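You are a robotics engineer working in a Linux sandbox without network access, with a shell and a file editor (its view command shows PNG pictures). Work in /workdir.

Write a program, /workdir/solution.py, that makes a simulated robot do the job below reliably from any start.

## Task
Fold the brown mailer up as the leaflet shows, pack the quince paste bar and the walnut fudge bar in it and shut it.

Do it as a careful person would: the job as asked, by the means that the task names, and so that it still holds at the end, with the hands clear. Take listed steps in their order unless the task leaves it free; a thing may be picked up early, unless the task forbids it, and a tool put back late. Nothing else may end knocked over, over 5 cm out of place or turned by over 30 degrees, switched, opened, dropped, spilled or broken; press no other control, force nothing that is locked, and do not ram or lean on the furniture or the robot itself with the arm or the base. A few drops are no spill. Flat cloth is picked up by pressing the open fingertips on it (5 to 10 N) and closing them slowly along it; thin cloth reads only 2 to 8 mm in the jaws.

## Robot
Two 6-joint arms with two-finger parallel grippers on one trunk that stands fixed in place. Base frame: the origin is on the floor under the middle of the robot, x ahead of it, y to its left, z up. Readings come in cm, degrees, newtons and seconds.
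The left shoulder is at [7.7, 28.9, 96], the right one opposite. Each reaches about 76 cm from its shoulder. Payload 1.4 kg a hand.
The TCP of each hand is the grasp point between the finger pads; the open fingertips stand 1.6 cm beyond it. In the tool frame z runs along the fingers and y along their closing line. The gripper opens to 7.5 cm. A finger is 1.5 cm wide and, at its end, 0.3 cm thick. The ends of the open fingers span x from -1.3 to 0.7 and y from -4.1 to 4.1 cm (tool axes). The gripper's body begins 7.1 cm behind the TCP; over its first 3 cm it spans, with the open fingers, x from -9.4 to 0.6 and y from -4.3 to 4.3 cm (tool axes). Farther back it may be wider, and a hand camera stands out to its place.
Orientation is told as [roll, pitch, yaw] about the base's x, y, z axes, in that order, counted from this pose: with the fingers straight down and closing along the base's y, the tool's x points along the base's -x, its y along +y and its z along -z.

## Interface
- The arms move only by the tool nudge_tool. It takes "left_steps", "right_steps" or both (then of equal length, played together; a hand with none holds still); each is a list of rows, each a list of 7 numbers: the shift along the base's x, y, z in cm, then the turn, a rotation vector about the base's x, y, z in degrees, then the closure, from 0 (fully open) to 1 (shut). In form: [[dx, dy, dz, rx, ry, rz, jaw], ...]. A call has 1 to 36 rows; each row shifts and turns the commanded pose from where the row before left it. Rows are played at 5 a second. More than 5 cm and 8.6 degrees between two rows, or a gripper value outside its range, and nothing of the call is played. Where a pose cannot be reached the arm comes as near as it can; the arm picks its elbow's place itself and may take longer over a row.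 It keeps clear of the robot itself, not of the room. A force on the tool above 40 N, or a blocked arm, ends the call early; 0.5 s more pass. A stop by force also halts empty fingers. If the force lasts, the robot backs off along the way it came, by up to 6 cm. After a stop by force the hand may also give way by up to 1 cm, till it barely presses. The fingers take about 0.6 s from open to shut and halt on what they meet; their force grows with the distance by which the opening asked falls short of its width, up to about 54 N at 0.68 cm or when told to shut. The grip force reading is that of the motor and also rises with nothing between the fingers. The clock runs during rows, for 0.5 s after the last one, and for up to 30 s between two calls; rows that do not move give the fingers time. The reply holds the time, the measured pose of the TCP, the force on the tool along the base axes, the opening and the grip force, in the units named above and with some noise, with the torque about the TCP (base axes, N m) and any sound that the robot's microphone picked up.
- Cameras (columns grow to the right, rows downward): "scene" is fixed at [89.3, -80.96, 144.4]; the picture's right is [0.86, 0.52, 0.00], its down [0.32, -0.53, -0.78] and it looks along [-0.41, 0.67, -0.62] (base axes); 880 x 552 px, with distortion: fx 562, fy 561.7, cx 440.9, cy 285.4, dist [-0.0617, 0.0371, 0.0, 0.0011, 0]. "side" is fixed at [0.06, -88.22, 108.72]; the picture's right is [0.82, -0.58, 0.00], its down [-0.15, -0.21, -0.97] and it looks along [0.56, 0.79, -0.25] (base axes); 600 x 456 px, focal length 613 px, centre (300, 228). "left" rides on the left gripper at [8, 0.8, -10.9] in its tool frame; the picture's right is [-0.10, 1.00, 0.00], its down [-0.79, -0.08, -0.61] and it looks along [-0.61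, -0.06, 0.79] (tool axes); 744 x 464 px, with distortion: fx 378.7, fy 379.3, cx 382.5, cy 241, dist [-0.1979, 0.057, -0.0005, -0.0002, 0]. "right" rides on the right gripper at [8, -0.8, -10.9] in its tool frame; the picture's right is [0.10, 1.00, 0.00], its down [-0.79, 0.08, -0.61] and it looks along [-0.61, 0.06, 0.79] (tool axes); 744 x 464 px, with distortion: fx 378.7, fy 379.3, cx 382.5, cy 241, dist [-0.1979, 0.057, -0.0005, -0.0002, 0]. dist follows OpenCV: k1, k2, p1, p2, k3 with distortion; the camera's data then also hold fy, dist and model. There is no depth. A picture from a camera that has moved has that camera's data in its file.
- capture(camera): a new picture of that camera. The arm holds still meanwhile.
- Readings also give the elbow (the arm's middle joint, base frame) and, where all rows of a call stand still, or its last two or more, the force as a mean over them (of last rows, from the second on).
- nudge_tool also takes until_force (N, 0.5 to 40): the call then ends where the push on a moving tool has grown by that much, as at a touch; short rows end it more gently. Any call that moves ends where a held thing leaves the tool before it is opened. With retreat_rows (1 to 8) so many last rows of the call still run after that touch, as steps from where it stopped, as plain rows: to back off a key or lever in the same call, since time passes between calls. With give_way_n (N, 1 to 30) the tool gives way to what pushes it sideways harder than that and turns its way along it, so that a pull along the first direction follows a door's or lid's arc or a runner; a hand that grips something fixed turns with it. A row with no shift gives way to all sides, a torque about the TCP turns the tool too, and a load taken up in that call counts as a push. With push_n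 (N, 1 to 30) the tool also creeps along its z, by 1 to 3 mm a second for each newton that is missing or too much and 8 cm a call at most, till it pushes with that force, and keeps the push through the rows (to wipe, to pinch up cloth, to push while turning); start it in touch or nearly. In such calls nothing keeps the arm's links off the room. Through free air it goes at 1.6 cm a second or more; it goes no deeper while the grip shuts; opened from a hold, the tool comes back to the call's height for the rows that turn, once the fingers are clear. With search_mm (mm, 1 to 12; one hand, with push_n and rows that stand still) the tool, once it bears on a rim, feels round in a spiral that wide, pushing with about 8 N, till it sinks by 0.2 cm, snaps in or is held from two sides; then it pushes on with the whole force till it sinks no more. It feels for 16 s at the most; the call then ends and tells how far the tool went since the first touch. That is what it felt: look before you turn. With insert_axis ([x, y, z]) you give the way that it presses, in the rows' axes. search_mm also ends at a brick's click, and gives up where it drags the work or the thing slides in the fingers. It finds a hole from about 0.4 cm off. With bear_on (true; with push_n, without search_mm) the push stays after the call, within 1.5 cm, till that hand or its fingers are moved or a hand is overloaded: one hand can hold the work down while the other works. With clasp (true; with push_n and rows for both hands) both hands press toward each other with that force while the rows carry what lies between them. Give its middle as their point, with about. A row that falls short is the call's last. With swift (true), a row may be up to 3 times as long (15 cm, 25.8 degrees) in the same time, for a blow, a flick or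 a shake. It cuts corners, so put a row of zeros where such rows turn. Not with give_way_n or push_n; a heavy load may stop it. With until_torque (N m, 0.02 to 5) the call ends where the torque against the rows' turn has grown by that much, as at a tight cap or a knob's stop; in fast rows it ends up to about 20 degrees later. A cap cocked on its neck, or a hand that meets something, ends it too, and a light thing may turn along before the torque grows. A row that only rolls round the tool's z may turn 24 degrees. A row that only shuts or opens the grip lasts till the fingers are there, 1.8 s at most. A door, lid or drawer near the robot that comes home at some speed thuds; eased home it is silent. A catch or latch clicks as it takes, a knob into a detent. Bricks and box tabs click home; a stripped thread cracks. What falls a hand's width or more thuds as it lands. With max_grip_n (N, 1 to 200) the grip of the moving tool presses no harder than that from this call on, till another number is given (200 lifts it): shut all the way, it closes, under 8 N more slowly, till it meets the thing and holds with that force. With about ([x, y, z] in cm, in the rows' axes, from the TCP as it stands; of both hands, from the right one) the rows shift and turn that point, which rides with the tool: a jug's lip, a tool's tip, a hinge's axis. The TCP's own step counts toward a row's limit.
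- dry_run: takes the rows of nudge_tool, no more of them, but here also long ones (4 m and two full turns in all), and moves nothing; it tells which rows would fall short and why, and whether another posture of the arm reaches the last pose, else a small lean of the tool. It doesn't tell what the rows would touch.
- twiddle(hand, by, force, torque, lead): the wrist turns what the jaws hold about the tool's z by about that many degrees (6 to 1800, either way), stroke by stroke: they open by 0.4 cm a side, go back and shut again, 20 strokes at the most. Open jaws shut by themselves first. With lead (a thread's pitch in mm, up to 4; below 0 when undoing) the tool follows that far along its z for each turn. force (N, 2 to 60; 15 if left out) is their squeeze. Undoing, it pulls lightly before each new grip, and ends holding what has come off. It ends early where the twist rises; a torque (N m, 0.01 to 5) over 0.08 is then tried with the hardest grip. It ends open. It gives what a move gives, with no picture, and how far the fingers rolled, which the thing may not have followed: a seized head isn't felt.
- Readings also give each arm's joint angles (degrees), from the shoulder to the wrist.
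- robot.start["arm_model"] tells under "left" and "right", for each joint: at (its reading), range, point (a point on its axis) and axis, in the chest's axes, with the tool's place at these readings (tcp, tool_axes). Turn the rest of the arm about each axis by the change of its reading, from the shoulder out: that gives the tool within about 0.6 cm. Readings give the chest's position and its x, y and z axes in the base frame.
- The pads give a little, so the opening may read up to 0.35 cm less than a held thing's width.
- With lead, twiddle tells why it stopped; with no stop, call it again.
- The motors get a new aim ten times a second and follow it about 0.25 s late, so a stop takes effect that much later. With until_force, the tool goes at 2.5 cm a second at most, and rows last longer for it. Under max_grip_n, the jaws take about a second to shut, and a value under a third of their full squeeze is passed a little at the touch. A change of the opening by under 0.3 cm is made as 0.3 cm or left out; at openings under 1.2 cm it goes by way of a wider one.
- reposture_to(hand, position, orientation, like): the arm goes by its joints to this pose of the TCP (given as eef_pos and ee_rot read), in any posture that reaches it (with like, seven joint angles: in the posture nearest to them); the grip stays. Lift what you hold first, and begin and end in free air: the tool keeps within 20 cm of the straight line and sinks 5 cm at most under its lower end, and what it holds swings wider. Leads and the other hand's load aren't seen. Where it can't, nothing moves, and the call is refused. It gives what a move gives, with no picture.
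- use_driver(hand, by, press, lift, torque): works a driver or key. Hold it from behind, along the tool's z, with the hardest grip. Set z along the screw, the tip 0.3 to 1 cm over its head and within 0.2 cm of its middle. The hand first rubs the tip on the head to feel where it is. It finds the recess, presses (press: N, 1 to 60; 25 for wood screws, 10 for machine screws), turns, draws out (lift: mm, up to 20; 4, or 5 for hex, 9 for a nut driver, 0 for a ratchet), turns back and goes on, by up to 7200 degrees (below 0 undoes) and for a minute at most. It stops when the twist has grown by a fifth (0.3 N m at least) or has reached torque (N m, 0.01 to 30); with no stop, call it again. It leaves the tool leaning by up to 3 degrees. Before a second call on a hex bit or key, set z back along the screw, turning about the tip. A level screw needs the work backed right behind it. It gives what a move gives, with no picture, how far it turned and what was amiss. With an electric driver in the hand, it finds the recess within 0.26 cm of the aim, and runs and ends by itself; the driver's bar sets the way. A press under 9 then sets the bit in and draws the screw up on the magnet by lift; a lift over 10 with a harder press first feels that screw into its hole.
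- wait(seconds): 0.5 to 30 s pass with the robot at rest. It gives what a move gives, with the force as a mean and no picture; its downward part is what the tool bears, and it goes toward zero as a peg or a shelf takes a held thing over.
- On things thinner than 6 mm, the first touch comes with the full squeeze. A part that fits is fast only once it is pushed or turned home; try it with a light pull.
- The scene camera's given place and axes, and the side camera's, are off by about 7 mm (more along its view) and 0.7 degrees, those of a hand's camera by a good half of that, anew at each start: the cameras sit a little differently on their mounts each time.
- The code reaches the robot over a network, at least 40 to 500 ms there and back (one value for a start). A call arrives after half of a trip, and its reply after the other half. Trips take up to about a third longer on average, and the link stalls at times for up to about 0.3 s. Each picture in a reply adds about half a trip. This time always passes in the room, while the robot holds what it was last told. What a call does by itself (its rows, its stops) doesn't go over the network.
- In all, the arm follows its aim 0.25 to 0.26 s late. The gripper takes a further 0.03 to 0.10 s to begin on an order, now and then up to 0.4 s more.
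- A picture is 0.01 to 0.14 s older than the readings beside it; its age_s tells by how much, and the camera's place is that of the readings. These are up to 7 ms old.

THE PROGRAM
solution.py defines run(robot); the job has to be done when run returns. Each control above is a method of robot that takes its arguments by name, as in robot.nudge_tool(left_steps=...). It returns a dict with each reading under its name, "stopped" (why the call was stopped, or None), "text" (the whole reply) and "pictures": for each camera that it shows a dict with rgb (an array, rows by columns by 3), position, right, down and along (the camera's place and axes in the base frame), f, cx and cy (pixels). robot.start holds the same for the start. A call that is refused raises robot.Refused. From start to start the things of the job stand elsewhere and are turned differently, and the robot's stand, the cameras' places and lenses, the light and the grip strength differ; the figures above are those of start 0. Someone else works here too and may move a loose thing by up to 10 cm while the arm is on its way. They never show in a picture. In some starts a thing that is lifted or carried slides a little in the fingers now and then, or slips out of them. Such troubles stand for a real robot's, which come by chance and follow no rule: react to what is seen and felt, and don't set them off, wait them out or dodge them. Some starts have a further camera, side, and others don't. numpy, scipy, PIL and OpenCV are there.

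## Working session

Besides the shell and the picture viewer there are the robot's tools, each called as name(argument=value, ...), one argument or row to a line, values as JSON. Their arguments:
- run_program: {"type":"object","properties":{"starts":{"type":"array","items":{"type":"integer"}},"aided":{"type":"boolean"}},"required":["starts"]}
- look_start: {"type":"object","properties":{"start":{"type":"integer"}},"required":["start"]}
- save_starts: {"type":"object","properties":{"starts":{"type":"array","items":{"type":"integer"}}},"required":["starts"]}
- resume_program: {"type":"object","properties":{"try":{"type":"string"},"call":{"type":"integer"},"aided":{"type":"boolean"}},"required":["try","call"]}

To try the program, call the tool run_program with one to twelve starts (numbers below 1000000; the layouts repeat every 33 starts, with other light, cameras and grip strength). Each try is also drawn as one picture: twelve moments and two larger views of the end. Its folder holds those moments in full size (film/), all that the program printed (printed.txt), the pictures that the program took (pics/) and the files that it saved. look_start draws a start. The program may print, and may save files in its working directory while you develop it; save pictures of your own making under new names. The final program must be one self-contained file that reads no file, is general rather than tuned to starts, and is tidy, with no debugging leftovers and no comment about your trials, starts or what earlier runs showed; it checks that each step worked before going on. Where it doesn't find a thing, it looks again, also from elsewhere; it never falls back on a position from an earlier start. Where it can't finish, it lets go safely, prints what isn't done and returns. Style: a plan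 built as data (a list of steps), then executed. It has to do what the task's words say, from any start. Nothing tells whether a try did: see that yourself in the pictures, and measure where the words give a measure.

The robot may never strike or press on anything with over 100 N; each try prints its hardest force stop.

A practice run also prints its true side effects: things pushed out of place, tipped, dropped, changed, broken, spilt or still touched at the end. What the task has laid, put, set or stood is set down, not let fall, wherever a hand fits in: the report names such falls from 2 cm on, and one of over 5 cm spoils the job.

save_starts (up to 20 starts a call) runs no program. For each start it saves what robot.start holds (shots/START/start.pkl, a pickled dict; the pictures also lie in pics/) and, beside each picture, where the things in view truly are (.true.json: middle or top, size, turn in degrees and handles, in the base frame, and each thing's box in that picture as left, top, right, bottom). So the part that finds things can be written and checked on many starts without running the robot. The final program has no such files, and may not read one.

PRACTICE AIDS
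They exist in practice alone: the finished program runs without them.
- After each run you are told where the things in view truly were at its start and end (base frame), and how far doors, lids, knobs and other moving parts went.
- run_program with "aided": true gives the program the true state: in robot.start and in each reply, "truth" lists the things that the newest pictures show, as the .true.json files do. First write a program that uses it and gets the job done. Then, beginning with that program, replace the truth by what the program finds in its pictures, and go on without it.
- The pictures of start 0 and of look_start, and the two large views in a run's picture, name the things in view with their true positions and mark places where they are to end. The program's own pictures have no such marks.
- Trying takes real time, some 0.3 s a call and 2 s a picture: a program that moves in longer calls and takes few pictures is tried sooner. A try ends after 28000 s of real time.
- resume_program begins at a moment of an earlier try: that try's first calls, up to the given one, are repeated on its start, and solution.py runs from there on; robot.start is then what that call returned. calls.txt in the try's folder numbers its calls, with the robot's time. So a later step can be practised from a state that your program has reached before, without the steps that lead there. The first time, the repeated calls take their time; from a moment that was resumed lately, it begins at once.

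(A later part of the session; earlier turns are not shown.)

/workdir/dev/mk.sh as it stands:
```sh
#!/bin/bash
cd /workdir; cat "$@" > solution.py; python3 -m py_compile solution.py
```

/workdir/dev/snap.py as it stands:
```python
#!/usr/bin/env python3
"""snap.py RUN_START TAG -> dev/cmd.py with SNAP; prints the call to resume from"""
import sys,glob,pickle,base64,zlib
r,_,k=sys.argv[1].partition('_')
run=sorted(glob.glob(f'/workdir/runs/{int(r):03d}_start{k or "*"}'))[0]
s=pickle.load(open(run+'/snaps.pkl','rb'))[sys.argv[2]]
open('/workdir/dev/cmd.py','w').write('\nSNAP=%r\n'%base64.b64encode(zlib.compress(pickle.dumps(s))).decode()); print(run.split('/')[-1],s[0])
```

run_program(
  starts=[0,8,15,22,27],
  aided=true,
)

```text
start 0: the program ran to its end; ended at 950 s after 524 calls; force stops 0; side effects: sweets box on the floor; picture: runs/064_start0/film.png
truly, at the start (base frame, cm): brown mailer middle [47.2, -0.8, 74.1], turned -54.0 degrees; quince paste bar middle [48.4, 34.0, 74.9], turned -13.0 degrees; brown mailer inside top [47.5, -0.6, 74.3], turned -54.0 degrees; walnut fudge bar middle [59.0, -49.2, 74.8], turned -31.0 degrees; brown mailer left inner wall middle [36.0, 14.6, 74.1], turned to 0.0 degrees (shut 90.0, open 0.0); brown mailer left wall top middle [37.9, 11.9, 74.1], turned to 0.0 degrees (shut 90.0, open 0.0); brown mailer left front ear middle [33.5, 3.4, 74.1], turned to -0.0 degrees (shut 90.0, open 0.0); brown mailer left outer wall middle [39.9, 9.2, 74.1], turned to -0.0 degrees (shut 90.0, open 0.0); brown mailer left back ear middle [47.4, 13.5, 74.1], turned to 0.0 degrees (shut 90.0, open 0.0); brown mailer front wall middle [40.2, -5.9, 74.1], turned to 0.0 degrees (shut 90.0, open 0.0); brown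 mailer back wall middle [54.3, 4.3, 74.1], turned to -0.0 degrees (shut 90.0, open 0.0); brown mailer left lid wing middle [55.1, 17.8, 74.1], turned to 0.0 degrees (shut 90.0, open 0.0); brown mailer lid middle [61.2, 9.3, 74.1], turned to -0.0 degrees (shut 90.0, open 0.0); brown mailer right front ear middle [47.0, -15.2, 74.1], turned to -0.0 degrees (shut 90.0, open 0.0); brown mailer right outer wall middle [54.5, -10.9, 74.1], turned to -0.0 degrees (shut 90.0, open 0.0); brown mailer right back ear middle [60.9, -5.1, 74.1], turned to 0.0 degrees (shut 90.0, open 0.0)
truly, at the end (base frame, cm): brown mailer middle [20.0, 36.6, 5.8], turned -14.0 degrees; quince paste bar middle [41.8, 41.7, 74.9], turned 0.0 degrees; walnut fudge bar middle [40.9, -41.2, 74.8], turned 0.0 degrees
truly, parts that move: brown mailer left inner wall turns from 90 (shut) to 0 (open) degrees: 0 at the start, -0.1 to 139.7 on the way, 100.6 at the end; brown mailer left wall top turns from 90 (shut) to 0 (open) degrees: 0 at the start, -1.3 to 60.1 on the way, 25.9 at the end; brown mailer left front ear turns from 90 (shut) to 0 (open) degrees: -0 at the start, -26.6 to 156.1 on the way, 88.7 at the end; brown mailer left outer wall turns from 90 (shut) to 0 (open) degrees: -0 at the start, -0.1 to 90.5 on the way, 81.2 at the end; brown mailer left back ear turns from 90 (shut) to 0 (open) degrees: 0 at the start, -35 to 149 on the way, 89 at the end; brown mailer front wall turns from 90 (shut) to 0 (open) degrees: 0 at the start, 0 to 147.7 on the way, 88.7 at the end; brown mailer back wall turns from 90 (shut) to 0 (open) degrees: -0 at the start, -0 to 150.1 on the way, 90.6 at the end; brown mailer left lid wing turns from 90 (shut) to 0 (open) degrees: 0 at the start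, -0.3 to 0.1 on the way, -0.3 at the end
raise the back wall: the mailer is not to be seen
fold and lock the left side wall: the move was cut short (row 5 (row 5: the arm would meet the robot's body; short by 1.7 cm and 0.0 degrees))
fold and lock the left side wall: the move was cut short (row 5 (row 5: the arm would meet the robot's body; short by 1.3 cm and 0.0 degrees))
Not done: fold and lock the left side wall; pack the quince paste bar; pack the walnut fudge bar; fold the left wing; fold the right wing; fold the tuck flap; shut the lid
END 11.3 call 524 t949 cpu34 pics 125 M(20.0,36.6,5.8 y-14 t87) err(8.1 -23.8 -75.6) fwall=95/89 bwall=74/91 lid=-1/-7 tuck=2/15 Lfear=37/89 Lbear=2/89 Lout=86/81 Ltop=73/26 Lin=-8/101 Rtop=90/93
tries 3.2 5.2 7.2 11.2 11.3

start 8: the program ran to its end; ended at 251 s after 158 calls; force stops 0; side effects: none; picture: runs/064_start8/film.png
truly, at the start (base frame, cm): brown mailer middle [49.9, -20.4, 74.1], turned 150.0 degrees; quince paste bar middle [48.0, 17.8, 74.9], turned 82.0 degrees; brown mailer inside top [49.7, -20.7, 74.3], turned 150.0 degrees; walnut fudge bar middle [55.3, -56.3, 74.8], turned -24.0 degrees; brown mailer tuck flap middle [37.2, -42.4, 74.1], turned to -0.0 degrees (shut 90.0, open 0.0); brown mailer right lid wing middle [32.2, -30.1, 74.1], turned to 0.0 degrees (shut 90.0, open 0.0); brown mailer lid middle [41.3, -35.3, 74.1], turned to -0.0 degrees (shut 90.0, open 0.0); brown mailer left lid wing middle [50.3, -40.6, 74.1], turned to 0.0 degrees (shut 90.0, open 0.0); brown mailer right back ear middle [35.7, -22.0, 74.1], turned to 0.0 degrees (shut 90.0, open 0.0); brown mailer back wall middle [45.5, -27.9, 74.1], turned to -0.0 degrees (shut 90.0, open 0.0)
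truly, at the end (base frame, cm): brown mailer middle [43.3, 9.2, 74.1], turned 178.0 degrees; quince paste bar middle [43.5, 41.6, 74.9], turned 179.0 degrees; brown mailer inside top [43.3, 8.8, 74.3], turned 178.0 degrees; walnut fudge bar middle [55.3, -56.3, 74.8], turned -24.0 degrees; brown mailer right lid wing middle [32.2, -7.7, 74.2], turned to 0.0 degrees (shut 90.0, open 0.0); brown mailer right front ear middle [32.1, 16.4, 76.9], turned to 0.7 degrees (shut 90.0, open 0.0); brown mailer tuck flap middle [42.3, -16.2, 74.2], turned to 0.3 degrees (shut 90.0, open 0.0); brown mailer lid middle [42.6, -8.0, 74.2], turned to 0.0 degrees (shut 90.0, open 0.0); brown mailer right back ear middle [31.5, 1.1, 74.2], turned to 0.0 degrees (shut 90.0, open 0.0); brown mailer front wall middle [43.6, 16.0, 77.0], turned to 68.3 degrees (shut 90.0, open 0.0); brown mailer back wall middle [43.0, 0.5, 74.1], turned to -0.0 degrees (shut 90.0, open 0.0); brown mailer left lid wing middle [53.1, -8.5, 74.2], turned to 0.3 degrees (shut 90.0, open 0.0); brown mailer right outer wall middle [30.9, 9.7, 74.2], turned to 0.1 degrees (shut 90.0, open 0.0); brown mailer right wall top middle [27.5, 9.8, 74.2], turned to 0.1 degrees (shut 90.0, open 0.0); brown mailer right inner wall middle [24.2, 10.0, 74.2], turned to 0.0 degrees (shut 90.0, open 0.0); brown mailer left front ear middle [55.0, 15.5, 76.9], turned to 0.0 degrees (shut 90.0, open 0.0)
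truly, parts that move: brown mailer tuck flap turns from 90 (shut) to 0 (open) degrees: -0 at the start, -0 to 0.3 on the way, 0.3 at the end; brown mailer right lid wing turns from 90 (shut) to 0 (open) degrees: 0 at the start, 0 to 0 on the way, 0 at the end; brown mailer lid turns from 90 (shut) to 0 (open) degrees: -0 at the start, -0 to 0.4 on the way, 0 at the end; brown mailer left lid wing turns from 90 (shut) to 0 (open) degrees: 0 at the start, 0 to 0.3 on the way, 0.3 at the end; brown mailer right back ear turns from 90 (shut) to 0 (open) degrees: 0 at the start, 0 to 0 on the way, 0 at the end; brown mailer back wall turns from 90 (shut) to 0 (open) degrees: -0 at the start, -0 to 0.2 on the way, -0 at the end; brown mailer right outer wall turns from 90 (shut) to 0 (open) degrees: -0 at the start, -3.1 to 0.1 on the way, 0.1 at the end; brown mailer right wall top turns from 90 (shut) to 0 (open) degrees: -0 at the start, -0 to 0.1 on the way, 0.1 at the end
Not done: raise the front wall; raise the back wall; stand both walls upright; turn the mailer to face the robot; fold the left ears in; fold the right ears in; fold and lock the right side wall; fold and lock the left side wall; pack the quince paste bar; pack the walnut fudge bar; fold the left wing; fold the right wing; fold the tuck flap; shut the lid
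END 4.3 call 158 t251 cpu11 pics 51 M(43.3,9.2,74.1 y178 t0) err(-0.7 0.2 0.3) fwall=57/68
tries 4.2 4.3

start 15: the program ran to its end; ended at 1015 s after 527 calls; force stops 0; side effects: none; picture: runs/064_start15/film.png
truly, at the start (base frame, cm): brown mailer middle [35.8, -0.2, 74.1], turned -100.0 degrees; quince paste bar middle [37.5, 28.1, 74.9], turned 172.0 degrees; brown mailer inside top [36.2, -0.3, 74.3], turned -100.0 degrees; walnut fudge bar middle [40.2, -38.2, 74.8], turned 62.0 degrees; brown mailer left front ear middle [29.5, 12.6, 74.1], turned to -0.0 degrees (shut 90.0, open 0.0); brown mailer left outer wall middle [38.1, 12.0, 74.1], turned to -0.0 degrees (shut 90.0, open 0.0); brown mailer left wall top middle [38.7, 15.3, 74.1], turned to 0.0 degrees (shut 90.0, open 0.0); brown mailer front wall middle [27.3, 1.3, 74.1], turned to 0.0 degrees (shut 90.0, open 0.0); brown mailer left inner wall middle [39.3, 18.6, 74.1], turned to 0.0 degrees (shut 90.0, open 0.0); brown mailer left back ear middle [46.3, 9.5, 74.1], turned to 0.0 degrees (shut 90.0, open 0.0); brown mailer back wall middle [44.4, -1.8, 74.1], turned to -0.0 degrees (shut 90.0, open 0.0); brown mailer right front ear middle [25.3, -10.0, 74.1], turned to -0.0 degrees (shut 90.0, open 0.0); brown mailer left lid wing middle [54.7, 6.9, 74.1], turned to 0.0 degrees (shut 90.0, open 0.0); brown mailer right outer wall middle [33.6, -12.4, 74.1], turned to -0.0 degrees (shut 90.0, open 0.0); brown mailer lid middle [52.8, -3.4, 74.1], turned to -0.0 degrees (shut 90.0, open 0.0); brown mailer right back ear middle [42.1, -13.1, 74.1], turned to 0.0 degrees (shut 90.0, open 0.0)
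truly, at the end (base frame, cm): brown mailer middle [39.7, -0.5, 74.1], turned -84.0 degrees; quince paste bar middle [40.3, -0.7, 75.2], turned 94.0 degrees; brown mailer inside top [40.1, -0.5, 74.3], turned -84.0 degrees; walnut fudge bar middle [39.3, -0.4, 77.0], turned 95.0 degrees; brown mailer left wall top middle [38.8, 8.4, 80.2], turned to 93.1 degrees (shut 90.0, open 0.0); brown mailer right wall top middle [40.6, -9.5, 80.2], turned to 93.0 degrees (shut 90.0, open 0.0); brown mailer left front ear middle [35.6, 8.1, 77.1], turned to 89.5 degrees (shut 90.0, open 0.0); brown mailer right front ear middle [37.5, -9.8, 77.1], turned to 89.5 degrees (shut 90.0, open 0.0); brown mailer left outer wall middle [38.7, 8.8, 77.2], turned to 89.6 degrees (shut 90.0, open 0.0); brown mailer left lid wing middle [38.9, 7.7, 77.8], turned to 89.0 degrees (shut 90.0, open 0.0); brown mailer left inner wall middle [38.8, 8.1, 77.2], turned to 86.2 degrees (shut 90.0, open 0.0); brown mailer right outer wall middle [40.7, -9.8, 77.2], turned to 89.6 degrees (shut 90.0, open 0.0); brown mailer right lid wing middle [40.6, -8.7, 77.8], turned to 89.0 degrees (shut 90.0, open 0.0); brown mailer right inner wall middle [40.6, -9.1, 77.2], turned to 86.3 degrees (shut 90.0, open 0.0); brown mailer left back ear middle [41.8, 8.8, 77.0], turned to 89.5 degrees (shut 90.0, open 0.0); brown mailer right back ear middle [43.7, -9.2, 77.0], turned to 89.5 degrees (shut 90.0, open 0.0)
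truly, parts that move: brown mailer left front ear turns from 90 (shut) to 0 (open) degrees: -0 at the start, -14.9 to 154.4 on the way, 89.5 at the end; brown mailer left outer wall turns from 90 (shut) to 0 (open) degrees: -0 at the start, -0.3 to 90.5 on the way, 89.6 at the end; brown mailer left wall top turns from 90 (shut) to 0 (open) degrees: 0 at the start, 0 to 99.4 on the way, 93.1 at the end; brown mailer front wall turns from 90 (shut) to 0 (open) degrees: 0 at the start, 0 to 143.5 on the way, 89.3 at the end; brown mailer left inner wall turns from 90 (shut) to 0 (open) degrees: 0 at the start, 0 to 106.8 on the way, 86.2 at the end; brown mailer left back ear turns from 90 (shut) to 0 (open) degrees: 0 at the start, -40.9 to 152.9 on the way, 89.5 at the end; brown mailer back wall turns from 90 (shut) to 0 (open) degrees: -0 at the start, -0 to 151.5 on the way, 90.9 at the end; brown mailer right front ear turns from 90 (shut) to 0 (open) degrees: -0 at the start, -14.9 to 154.6 on the way, 89.5 at the end
The mailer is folded, packed and shut.
END 17.1 call 527 t1015 cpu30 pics 118 M(39.7,-0.5,74.1 y-84 t0) err(0.4 0.3 0.4) tuck=84/88 Ltop=90/93 Lin=90/86 Rtop=89/93 Rin=90/86
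tries 7.2 12.2

start 22: the program ran to its end; ended at 1161 s after 585 calls; force stops 0; side effects: none; picture: runs/064_start22/film.png
truly, at the start (base frame, cm): brown mailer middle [42.1, -17.7, 74.1], turned 6.0 degrees; quince paste bar middle [35.1, 20.1, 74.9], turned -131.0 degrees; brown mailer inside top [42.0, -17.3, 74.3], turned 6.0 degrees; walnut fudge bar middle [43.0, -50.0, 74.8], turned -104.0 degrees; brown mailer left lid wing middle [30.0, -1.5, 74.1], turned to 0.0 degrees (shut 90.0, open 0.0); brown mailer tuck flap middle [39.6, 7.6, 74.1], turned to -0.0 degrees (shut 90.0, open 0.0); brown mailer left back ear middle [29.8, -10.3, 74.1], turned to 0.0 degrees (shut 90.0, open 0.0); brown mailer lid middle [40.4, -0.5, 74.1], turned to -0.0 degrees (shut 90.0, open 0.0); brown mailer back wall middle [41.2, -9.0, 74.1], turned to -0.0 degrees (shut 90.0, open 0.0); brown mailer left outer wall middle [29.7, -18.9, 74.1], turned to -0.0 degrees (shut 90.0, open 0.0); brown mailer left wall top middle [26.4, -19.2, 74.1], turned to -0.0 degrees (shut 90.0, open 0.0); brown mailer left inner wall middle [23.1, -19.6, 74.1], turned to -0.0 degrees (shut 90.0, open 0.0); brown mailer right lid wing middle [50.8, 0.5, 74.1], turned to 0.0 degrees (shut 90.0, open 0.0); brown mailer right back ear middle [52.7, -8.1, 74.1], turned to 0.0 degrees (shut 90.0, open 0.0); brown mailer left front ear middle [31.5, -27.3, 74.1], turned to -0.0 degrees (shut 90.0, open 0.0); brown mailer front wall middle [42.9, -26.3, 74.1], turned to 0.0 degrees (shut 90.0, open 0.0)
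truly, at the end (base frame, cm): brown mailer middle [40.6, 0.5, 74.1], turned -83.0 degrees; quince paste bar middle [40.8, 0.3, 75.2], turned 95.0 degrees; brown mailer inside top [41.0, 0.5, 74.3], turned -83.0 degrees; walnut fudge bar middle [40.5, 0.4, 77.0], turned 96.0 degrees; brown mailer left wall top middle [39.5, 9.4, 80.2], turned to 93.0 degrees (shut 90.0, open 0.0); brown mailer right wall top middle [41.6, -8.5, 80.2], turned to 92.8 degrees (shut 90.0, open 0.0); brown mailer left front ear middle [36.3, 9.0, 77.1], turned to 89.5 degrees (shut 90.0, open 0.0); brown mailer right front ear middle [38.5, -8.9, 77.1], turned to 89.5 degrees (shut 90.0, open 0.0); brown mailer left outer wall middle [39.5, 9.7, 77.2], turned to 89.6 degrees (shut 90.0, open 0.0); brown mailer left lid wing middle [39.7, 8.6, 77.8], turned to 89.2 degrees (shut 90.0, open 0.0); brown mailer left inner wall middle [39.5, 9.0, 77.2], turned to 86.4 degrees (shut 90.0, open 0.0); brown mailer right outer wall middle [41.7, -8.8, 77.2], turned to 89.6 degrees (shut 90.0, open 0.0); brown mailer right lid wing middle [41.6, -7.7, 77.8], turned to 89.0 degrees (shut 90.0, open 0.0); brown mailer right inner wall middle [41.6, -8.1, 77.2], turned to 86.5 degrees (shut 90.0, open 0.0); brown mailer left back ear middle [42.6, 9.8, 77.0], turned to 89.5 degrees (shut 90.0, open 0.0); brown mailer right back ear middle [44.7, -8.1, 77.0], turned to 89.5 degrees (shut 90.0, open 0.0)
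truly, parts that move: brown mailer left lid wing turns from 90 (shut) to 0 (open) degrees: 0 at the start, 0 to 151.8 on the way, 89.2 at the end; brown mailer tuck flap turns from 90 (shut) to 0 (open) degrees: -0 at the start, -0 to 110.3 on the way, 88.1 at the end; brown mailer left back ear turns from 90 (shut) to 0 (open) degrees: 0 at the start, -27.4 to 148.9 on the way, 89.5 at the end; brown mailer lid turns from 90 (shut) to 0 (open) degrees: -0 at the start, -16.4 to 91.5 on the way, 91.5 at the end; brown mailer back wall turns from 90 (shut) to 0 (open) degrees: -0 at the start, -0 to 147.6 on the way, 90.9 at the end; brown mailer left outer wall turns from 90 (shut) to 0 (open) degrees: -0 at the start, -0.3 to 90.4 on the way, 89.6 at the end; brown mailer left wall top turns from 90 (shut) to 0 (open) degrees: -0 at the start, -0 to 99.4 on the way, 93 at the end; brown mailer left inner wall turns from 90 (shut) to 0 (open) degrees: -0 at the start, -0 to 105.7 on the way, 86.4 at the end
raise the front wall: the front wall does not come off the table
The mailer is folded, packed and shut.
END 17.1 call 585 t1160 cpu34 pics 127 M(40.6,0.5,74.1 y-83 t0) err(-0.1 0.0 -0.1) tuck=85/88 Ltop=89/93 Lin=90/86 Lwing=21/89 Rtop=90/93 Rin=90/86
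tries 4.2 7.2

start 27: the program ran to its end; ended at 1041 s after 484 calls; force stops 0; side effects: none; picture: runs/064_start27/film.png
truly, at the start (base frame, cm): brown mailer middle [53.0, -10.8, 74.1], turned 51.0 degrees; quince paste bar middle [45.3, 20.6, 74.9], turned -72.0 degrees; brown mailer inside top [52.6, -10.5, 74.3], turned 51.0 degrees; walnut fudge bar middle [49.8, -38.0, 74.8], turned -87.0 degrees; brown mailer tuck flap middle [33.1, 5.2, 74.1], turned to -0.0 degrees (shut 90.0, open 0.0); brown mailer lid middle [39.5, 0.1, 74.1], turned to -0.0 degrees (shut 90.0, open 0.0); brown mailer left lid wing middle [32.9, -8.0, 74.1], turned to 0.0 degrees (shut 90.0, open 0.0); brown mailer right lid wing middle [46.0, 8.2, 74.1], turned to 0.0 degrees (shut 90.0, open 0.0); brown mailer back wall middle [46.2, -5.3, 74.1], turned to -0.0 degrees (shut 90.0, open 0.0); brown mailer left back ear middle [39.1, -14.3, 74.1], turned to 0.0 degrees (shut 90.0, open 0.0); neck gasket middle [32.6, -81.0, 74.3], turned -90.0 degrees; brown mailer right back ear middle [53.5, 3.6, 74.1], turned to 0.0 degrees (shut 90.0, open 0.0); level sleeve middle [52.6, -75.0, 77.5], turned -90.0 degrees; riser tube middle [52.6, -81.0, 83.6], turned -90.0 degrees; brown mailer left outer wall middle [45.2, -20.4, 74.1], turned to -0.0 degrees (shut 90.0, open 0.0); brown mailer left wall top middle [43.1, -23.1, 74.1], turned to 0.0 degrees (shut 90.0, open 0.0)
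truly, at the end (base frame, cm): brown mailer middle [40.9, 1.2, 74.1], turned -91.0 degrees; quince paste bar middle [40.8, 1.7, 75.2], turned -91.0 degrees; brown mailer inside top [41.3, 1.2, 74.3], turned -91.0 degrees; walnut fudge bar middle [40.8, 0.8, 77.0], turned 89.0 degrees; brown mailer right lid wing middle [47.3, -9.4, 85.7], turned to 1.3 degrees (shut 90.0, open 0.0); brown mailer left lid wing middle [47.7, 11.5, 85.7], turned to -0.2 degrees (shut 90.0, open 0.0); brown mailer right wall top middle [40.7, -7.8, 80.2], turned to 93.0 degrees (shut 90.0, open 0.0); brown mailer left wall top middle [41.0, 10.2, 80.2], turned to 93.5 degrees (shut 90.0, open 0.0); brown mailer right front ear middle [37.5, -7.8, 77.1], turned to 89.5 degrees (shut 90.0, open 0.0); brown mailer left front ear middle [37.9, 10.3, 77.1], turned to 89.5 degrees (shut 90.0, open 0.0); brown mailer right outer wall middle [40.7, -8.2, 77.2], turned to 89.6 degrees (shut 90.0, open 0.0); brown mailer right inner wall middle [40.7, -7.4, 77.2], turned to 86.3 degrees (shut 90.0, open 0.0); brown mailer tuck flap middle [48.2, 1.1, 93.8], turned to 13.0 degrees (shut 90.0, open 0.0); brown mailer left outer wall middle [41.0, 10.5, 77.2], turned to 89.6 degrees (shut 90.0, open 0.0); brown mailer left inner wall middle [41.0, 9.8, 77.2], turned to 85.8 degrees (shut 90.0, open 0.0); brown mailer right back ear middle [43.9, -7.9, 77.1], turned to 89.5 degrees (shut 90.0, open 0.0)
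truly, parts that move: brown mailer tuck flap turns from 90 (shut) to 0 (open) degrees: -0 at the start, -0 to 37.9 on the way, 13 at the end; brown mailer lid turns from 90 (shut) to 0 (open) degrees: -0 at the start, -19.7 to 9.8 on the way, -8 at the end; brown mailer left lid wing turns from 90 (shut) to 0 (open) degrees: 0 at the start, -0.2 to 0.1 on the way, -0.2 at the end; brown mailer right lid wing turns from 90 (shut) to 0 (open) degrees: 0 at the start, 0 to 1.8 on the way, 1.3 at the end; brown mailer back wall turns from 90 (shut) to 0 (open) degrees: -0 at the start, -0 to 152.7 on the way, 89 at the end; brown mailer left back ear turns from 90 (shut) to 0 (open) degrees: 0 at the start, -46.8 to 152.1 on the way, 89.5 at the end; brown mailer right back ear turns from 90 (shut) to 0 (open) degrees: 0 at the start, -46.8 to 152.5 on the way, 89.5 at the end; brown mailer left outer wall turns from 90 (shut) to 0 (open) degrees: -0 at the start, -0 to 90.4 on the way, 89.6 at the end
fold and lock the right side wall: the move was cut short (row 4 (row 4: the arm would meet the other arm; short by 0.3 cm and 1.0 degrees))
pack the quince paste bar: the quince paste bar has been moved
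pack the walnut fudge bar: the walnut fudge bar has been moved
pack the walnut fudge bar: the walnut fudge bar has been moved
pack the walnut fudge bar: the walnut fudge bar has been moved
Not done: pack the walnut fudge bar; fold the left wing; fold the right wing; fold the tuck flap; shut the lid
END 13.4 call 484 t1040 cpu28 pics 110 M(40.9,1.2,74.1 y-91 t0) err(0.1 -0.4 -0.3) tuck=10/13 Ltop=90/94 Lin=90/86 Rtop=89/93 Rin=90/86
tries 7.2 10.2 12.2 13.2 13.3 13.4
```

```bash
cd /workdir; wc -l src/*.py; ls runs | tail -8; cat dev/lg.sh; cat dev/go.sh
```

```text
   93 src/10_base.py
   93 src/20_mailer.py
  149 src/30_arm.py
  347 src/40_sight.py
  202 src/50_body.py
   48 src/55_looking.py
  480 src/60_skills.py
  196 src/65_bars.py
  112 src/70_lid.py
   85 src/80_plan.py
 1805 total
062_start22
062_start8
063_start0
064_start0
064_start15
064_start22
064_start27
064_start8
#!/bin/bash
# lg.sh RUN_START FROM TO [exclude regex]
r=${1%_*}; k=${1#*_}; f=$(printf "/workdir/runs/%03d_start%s/log.txt" $r $k)
sed -n "/^== $2/,/^== $3/p" $f | grep -a -v -E "${4:-stand_back|let_go}" | sed 's/-0\.0\b/0/g; s/ 0\.0\b/ 0/g; s/(0\.0\b/(0/g; s/,74\.[12] /,/; s/ t0)/)/; s/ True / /; s/  */ /g' | cut -c1-${C:-170}
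#!/bin/bash
# go.sh [RUN TAG] : build the shadow version of solution.py (dev/x.py is appended)
cd /workdir
if [ -z "$1" ]; then echo > dev/cmd.py; else python3 dev/snap.py $1 $2 || exit; fi
touch dev/x.py; dev/mk.sh src/*.py dev/h.py dev/cmd.py dev/x.py
```

```bash
cd /workdir; cat src/10_base.py src/20_mailer.py src/30_arm.py
```

```text
"""Fold the brown mailer, pack the two bars in it and shut it.

Lengths are in cm, angles in degrees, forces in N. The mailer's own axes are u (to its right), v (toward its lid)
and z (up from the table). A filter fits a hinged model of the mailer to its outline in the pictures and learns
the errors of the arms and cameras along with it. PLAN, at the end, lists the steps and the check on each.
"""
import re
from contextlib import suppress
from copy import copy
from dataclasses import dataclass, field, replace
from functools import partial
from itertools import product
from typing import Callable

import cv2
import numpy as np
from scipy.ndimage import map_coordinates
from scipy.spatial.transform import Rotation

TABLE = 74.0
HANDS = ("left", "right")
SIDE = {"left": -1, "right": 1}
OTHER = {"left": "right", "right": "left"}
UP = np.array([0.0, 0.0, 1.0])


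class Trouble(Exception):
    """A step did not go as it should."""


class OutOfReach(Trouble):
    """A move was not begun, because a hand cannot follow it."""


# ---------------------------------------------------------------- geometry

def vec(*values):
    return np.array(values, float)


def unit(vector):
    return vector / (np.linalg.norm(vector, axis=-1, keepdims=True) + 1e-12)


def sin(degrees):
    return np.sin(np.radians(degrees))


def cos(degrees):
    return np.cos(np.radians(degrees))


def turn(vector):
    return cv2.Rodrigues(np.radians(np.asarray(vector, float)))[0]


def turn_between(first, second):
    return Rotation.from_matrix(second @ first.T).as_rotvec(degrees=True)


def pose(position, axes):
    matrix = np.eye(4)
    matrix[:3, :3], matrix[:3, 3] = axes, position
    return matrix


def swing(pivot, vector):
    """The motion that turns about a point."""
    axes = turn(vector)
    return pose(pivot - axes @ pivot, axes)


def shifted(error):
    """The motion by a shift and a turn, given as six numbers."""
    return pose(error[:3], turn(error[3:6]))


def carry(matrix, points):
    return np.asarray(points, float) @ matrix[:3, :3].T + matrix[:3, 3]


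def squared(axes):
    left, _, right = np.linalg.svd(np.asarray(axes, float))
    return left @ right


def wrap(degrees):
    return (degrees + 180) % 360 - 180


def fill(mask, pixels):
    cv2.fillPoly(mask, [np.round(pixels * 4).astype(np.int32)], 1, shift=2)


# ---------------------------------------------------------------- the mailer

BOARD = 0.3
CREASE_STIFFNESS = 0.028        # N cm per degree, for each cm of crease


def both_halves(half):
    return half + [(-u, v) for u, v in reversed(half)]


@dataclass
class Panel:
    """A piece of the flat blank, hinged to its parent along u or v; `out` points away from the hinge."""
    parent: str
    hinge: float
    out: tuple
    corners: list

    def __post_init__(self):
        self.out = vec(*self.out, 0)
        self.axis = np.cross(self.out, UP)
        self.pivot = self.out * self.hinge + UP * BOARD / 2
        corners = np.array([(u, v, BOARD / 2) for u, v in self.corners])
        if np.cross(corners, np.roll(corners, -1, 0))[:, 2].sum() < 0:
            corners = corners[::-1]
        outward = corners @ self.out
        self.reach = outward.max() - self.hinge
        self.stiffness = CREASE_STIFFNESS * np.ptp(corners[outward < outward.min() + 0.01] @ self.axis)
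        rim, along = [], []
        for a, b in zip(corners, np.roll(corners, -1, 0)):
            count = max(1, round(np.linalg.norm(b - a) / 0.45))
            rim += [a + (b - a) * (i + 0.5) / count for i in range(count)]
            along += [unit(b - a)] * count
        self.rim, self.along = np.array(rim), np.array(along)
        self.shape = np.zeros((600, 600), np.uint8)
        fill(self.shape, 10 * corners[:, :2] + 300)

    def hides(self, eyes, points):
        """Whether the panel lies between eyes and points, both given as if the blank lay flat."""
        near, far = eyes[..., 2:] - BOARD / 2, points[..., 2:] - BOARD / 2
        crossing = points + (eyes - points) * far / (far - near)
        column, row = np.moveaxis(np.clip(10 * crossing[..., :2] + 300, 0, 599).astype(int), -1, 0)
        return ((near * far < 0) & (abs(far) > 0.2))[..., 0] & (self.shape[row, column] > 0)


def blank():
    panels = {
        "floor": Panel(None, 0, (0, 1), both_halves([(9.32, -5.65), (9.32, 5.65)])),
        "front wall": Panel("floor", 5.65, (0, -1), both_halves(
            [(0.3, -10.75), (0.85, -11.15), (1.07, -11.78), (9, -11.78), (9, -5.65)])),
        "back wall": Panel("floor", 5.65, (0, 1), both_halves([(9, 5.65), (9, 11.76)])),
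        "lid": Panel("back wall", 11.76, (0, 1), both_halves([(8.22, 11.76), (8.22, 22.7)])),
        "tuck flap": Panel("lid", 22.7, (0, 1), both_halves(
            [(7.72, 22.7), (7.72, 26.2), (7.44, 27.2), (6.7, 27.93), (5.72, 28.22)])),
    }
    ear = [(9, 5.97), (13.9, 5.97), (14.2, 6.25), (14.2, 10.03), (11.75, 11.39), (9, 11.59)]
    inner = [(16.1, 5.39), (22, 5.1), (22, 4.05), (22.27, 3.85), (22.27, 2.1), (22, 1.9)]
    wing = [(8.22, 12), (9.4, 12.36), (10.6, 13.1), (12.05, 14.72), (13.38, 16.75), (13.38, 20.3), (8.22, 22.1)]
    for side, s in SIDE.items():
        for name, parent, hinge, corners in (
                ("front ear", "front wall", 9, [(u, -v) for u, v in ear]),
                ("back ear", "back wall", 9, ear),
                ("outer wall", "floor", 9.32, [(9.32, -5.8), (15.42, -5.8), (15.42, 5.8), (9.32, 5.8)]),
                ("wall top", f"{side} outer wall", 15.42, [(15.42, -5.42), (16.1, -5.4), (16.1, 5.4), (15.42, 5.42)]),
                ("inner wall", f"{side} wall top", 16.1, inner + [(u, -v) for u, v in reversed(inner)]),
                ("wing", "lid", 8.22, wing)):
            panels[f"{side} {name}"] = Panel(parent, hinge, (s, 0), [(s * u, v) for u, v in corners])
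    return panels


PANELS = blank()
CREASES = list(PANELS)[1:]


def panel_poses(place, angles):
    """Where each panel is carried to, for the mailer at (x, y, yaw) with these crease angles."""
    poses = {"floor": pose((place[0], place[1], TABLE), turn(UP * place[2]))}
    for name, angle in zip(CREASES, angles):
        panel = PANELS[name]
        poses[name] = poses[panel.parent] @ swing(panel.pivot, panel.axis * angle)
    return poses


def hangs_on(name):
    """The creases between the floor and this panel."""
    return [] if name == "floor" else [name] + hangs_on(PANELS[name].parent)


def is_card(point):
    """Whether a point of the flat blank's plane lies on the blank or close by it."""
    return any(cv2.pointPolygonTest(panel.rim[:, :2].astype(np.float32), tuple(point[:2]), True) > -0.8
               for panel in PANELS.values())

# ---------------------------------------------------------------- the arms

TIP = vec(0, 0, 1.6)
CAMERA = vec(8, 0, -10.9)
FULL_OPENING = 7.5
FINGERS_DOWN = np.diag([-1.0, 1.0, -1.0])
JOINTS = [0, 1, 3, 4, 5, 6]
STIFFNESS = vec(80, 80, 80, 10, 10, 10)             # N m per radian
STRENGTH = vec(11.5, 11.5, 11.5, 2.8, 2.8, 2.8)     # N m
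FLEX = 0.07                                         # the links' share in a joint's give, which its reading misses
FRICTION = vec(0.25, 0.6, 0.55, 0.5, 0.35, 0.3)     # degrees by which a joint trails its command
BALL = unit(np.array(list(product((-1, 0, 1), repeat=3)), float))
# An arm's flaws: joint offsets, its foot's shift and turn, its camera's shift and turn.
FLAW_SPREAD = vec(1.5, 1.5, 1.5, 3, 3, 3, 1, 0.7, 0.5, 0.4, 0.4, 0.4, 0.3, 0.3, 0.3, 0.4, 0.4, 0.4)


def block(xs, ys, zs):
    return np.array(list(product(xs, ys, zs)), float)


def hand_parts(opening):
    """The fingers, the gripper's body, the wrist and the camera, each given by its corners in the tool's axes."""
    blade = [(0.7, 0, 1.6), (0.7, 0.3, 1.6), (-0.7, 0, 1.6), (-0.7, 0.3, 1.6), (-4.5, 0, -2), (-4.5, 1.2, -2)]
    finger = np.vstack([blade, block((0.9, -9), (0, 2.5), (-4.7, -6.5))]) + (0, opening / 2, 0)
    return [finger, finger * (1, -1, 1), block((0.9, -9.4), (-4.5, 4.5), (-6, -9)),
            block((-1.3, -7.3), (-3, 3), (-9, -24)), block((-1, 10), (-1.8, 1.8), (-9.5, -13.5))]


class Arm:
    """One arm: its kinematics, its last readings and its last command."""

    def __init__(self, name, start):
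        model, chest = start["arm_model"][name], np.array(start["chest position"])
        self.name = name
        self.zero = np.array(model["at"])[JOINTS]
        self.limits = np.array(model["range"])[JOINTS].T
        self.points = np.array(model["point"])[JOINTS] + chest
        self.axes = unit(np.array(model["axis"])[JOINTS])
        self.tool = pose(np.array(model["tcp"]) + chest, squared(np.array(model["tool_axes"]).T))
        self.flaws, self.asked = np.zeros(len(FLAW_SPREAD)), np.array(start[f"{name}_joint angles"])[JOINTS]
        self.read(start)
        self.jaw = round(1 - self.opening / FULL_OPENING, 2)
        self.command, self.asked = self.reading, self.joints
        self.aim_here()

    def read(self, reply):
        tilt = Rotation.from_euler("xyz", reply[f"{self.name}_ee_rot"], degrees=True).as_matrix()
        joints = np.array(reply[f"{self.name}_joint angles"])[JOINTS]
        self.joints = joints - FLEX * (self.asked - joints)
        self.flex = self.chain(self.joints)[0] @ np.linalg.inv(self.chain(joints)[0])
        self.reading = self.flex @ pose(reply[f"{self.name}_eef_pos"], tilt @ FINGERS_DOWN)
        self.opening = reply[f"{self.name}_width"]
        self.force = np.array(reply[f"{self.name}_ft_force"])

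    def aim_here(self):
        self.goal, self.lead = self.joints, np.zeros(6)
        self.aim = Aim(self.tip(), self.true_pose()[:3, :3], self.jaw)

    def chain(self, joints):
        """The tool's pose, and a point on each joint's axis with that axis."""
        motion, points, axes = np.eye(4), [], []
        for point, axis, angle in zip(self.points, self.axes, joints - self.zero):
            points.append(motion[:3, :3] @ point + motion[:3, 3])
            axes.append(motion[:3, :3] @ axis)
            motion = motion @ swing(point, axis * angle)
        return motion @ self.tool, np.array(points), np.array(axes)

    def foot(self, flaws):
        return pose(flaws[6:9], np.eye(3)) @ swing(self.points[0], flaws[9:12])

    def correction(self, joints, flaws):
        """The motion from where the tool is read to where it is."""
        return self.foot(flaws) @ self.chain(joints + flaws[:6])[0] @ np.linalg.inv(self.chain(joints)[0])

    def true_pose(self):
        return self.correction(self.joints, self.flaws) @ self.reading

    def tip(self, at=TIP):
        return carry(self.true_pose(), at)

    def parts(self, whole):
        """Points on the hand's convex parts and, for the whole arm, on its links."""
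        shares, tool = np.linspace(0, 1, 6)[:, None, None, None], self.true_pose()
        parts = [carry(tool, (part[:, None] * shares + part * (1 - shares)).reshape(-1, 3))
                 for part in hand_parts(self.opening)]
        points = self.chain(self.joints + self.flaws[:6])[1]
        links = [(np.linspace(a, b, 4)[:, None] + 4.8 * BALL).reshape(-1, 3) for a, b in zip(points[:4], points[1:])]
        return parts + links if whole else parts[:3]

    def solve(self, target, joints):
        """The joint readings that bring the tool truly to a pose, and by how far they miss it."""
        target = np.linalg.inv(self.foot(self.flaws)) @ target
        for _ in range(40):
            tool, points, axes = self.chain(joints + self.flaws[:6])
            gap = np.r_[target[:3, 3] - tool[:3, 3], 20 * np.radians(turn_between(tool[:3, :3], target[:3, :3]))]
            if np.linalg.norm(gap) < 0.005:
                break
            slope = np.vstack([np.cross(axes, tool[:3, 3] - points).T, 20 * axes.T])
            step = np.degrees(np.linalg.solve(slope.T @ slope + 0.5 * np.eye(6), slope.T @ gap))
            joints = np.clip(joints + step * min(1, 20 / abs(step).max()), self.limits[0] + 1, self.limits[1] - 1)
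        return joints, np.linalg.norm(gap)

    def posture(self, aim):
        """Like solve, but from an easy posture that faces the aim."""
        x, y, _ = carry(aim.pose(), (0, 0, -18)) - self.points[0]
        easy = vec(self.zero[0], 15, 85, 50, 90, 0)
        now = self.chain(easy)[0][:3, 3] - self.points[0]
        easy[0] += self.axes[0, 2] * np.degrees(np.arctan2(y, x) - np.arctan2(now[1], now[0]))
        for share in (1 / 3, 2 / 3, 1):
            tool = self.chain(easy + self.flaws[:6])[0]
            easy, miss = self.solve(Aim(carry(tool, TIP), tool[:3, :3], 0).toward(aim, share).pose(), easy)
        return easy, miss

    def command_for(self, aim):
        """The joint angles to ask for, to take the arm on to an aim: they lead it by its friction and give."""
        goal, miss = self.solve(aim.pose(), self.goal)
        if miss > 1:
            raise OutOfReach(f"the {self.name} hand cannot reach {np.round(aim.point, 1)}")
        self.lead = np.clip(self.lead + 2 * (goal - self.goal), -FRICTION, FRICTION)
        self.goal = goal
        tool, points, axes = self.chain(goal)
        torque = np.cross(axes, carry(tool, aim.at) - points) @ aim.force / 100
        torque /= max(1, abs(torque / STRENGTH).max())
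        return goal + self.lead + (1 + FLEX) * np.degrees(torque / STIFFNESS)


@dataclass
class Aim:
    """Where a point of the tool is to be, how the tool stands, the jaws' closure and the push at that point."""
    point: np.ndarray
    axes: np.ndarray
    jaw: float
    force: np.ndarray = field(default_factory=lambda: np.zeros(3))
    at: np.ndarray = field(default_factory=TIP.copy)

    def pose(self):
        return pose(self.point - self.axes @ self.at, self.axes)

    def toward(self, other, share):
        def mix(a, b):
            return a + (b - a) * share
        return Aim(mix(carry(self.pose(), other.at), other.point),
                   turn(turn_between(self.axes, other.axes) * share) @ self.axes,
                   mix(self.jaw, other.jaw), mix(self.force, other.force), other.at)

    def moved(self, shift, force=(0, 0, 0)):
        return replace(self, point=self.point + shift, force=vec(*force))
```

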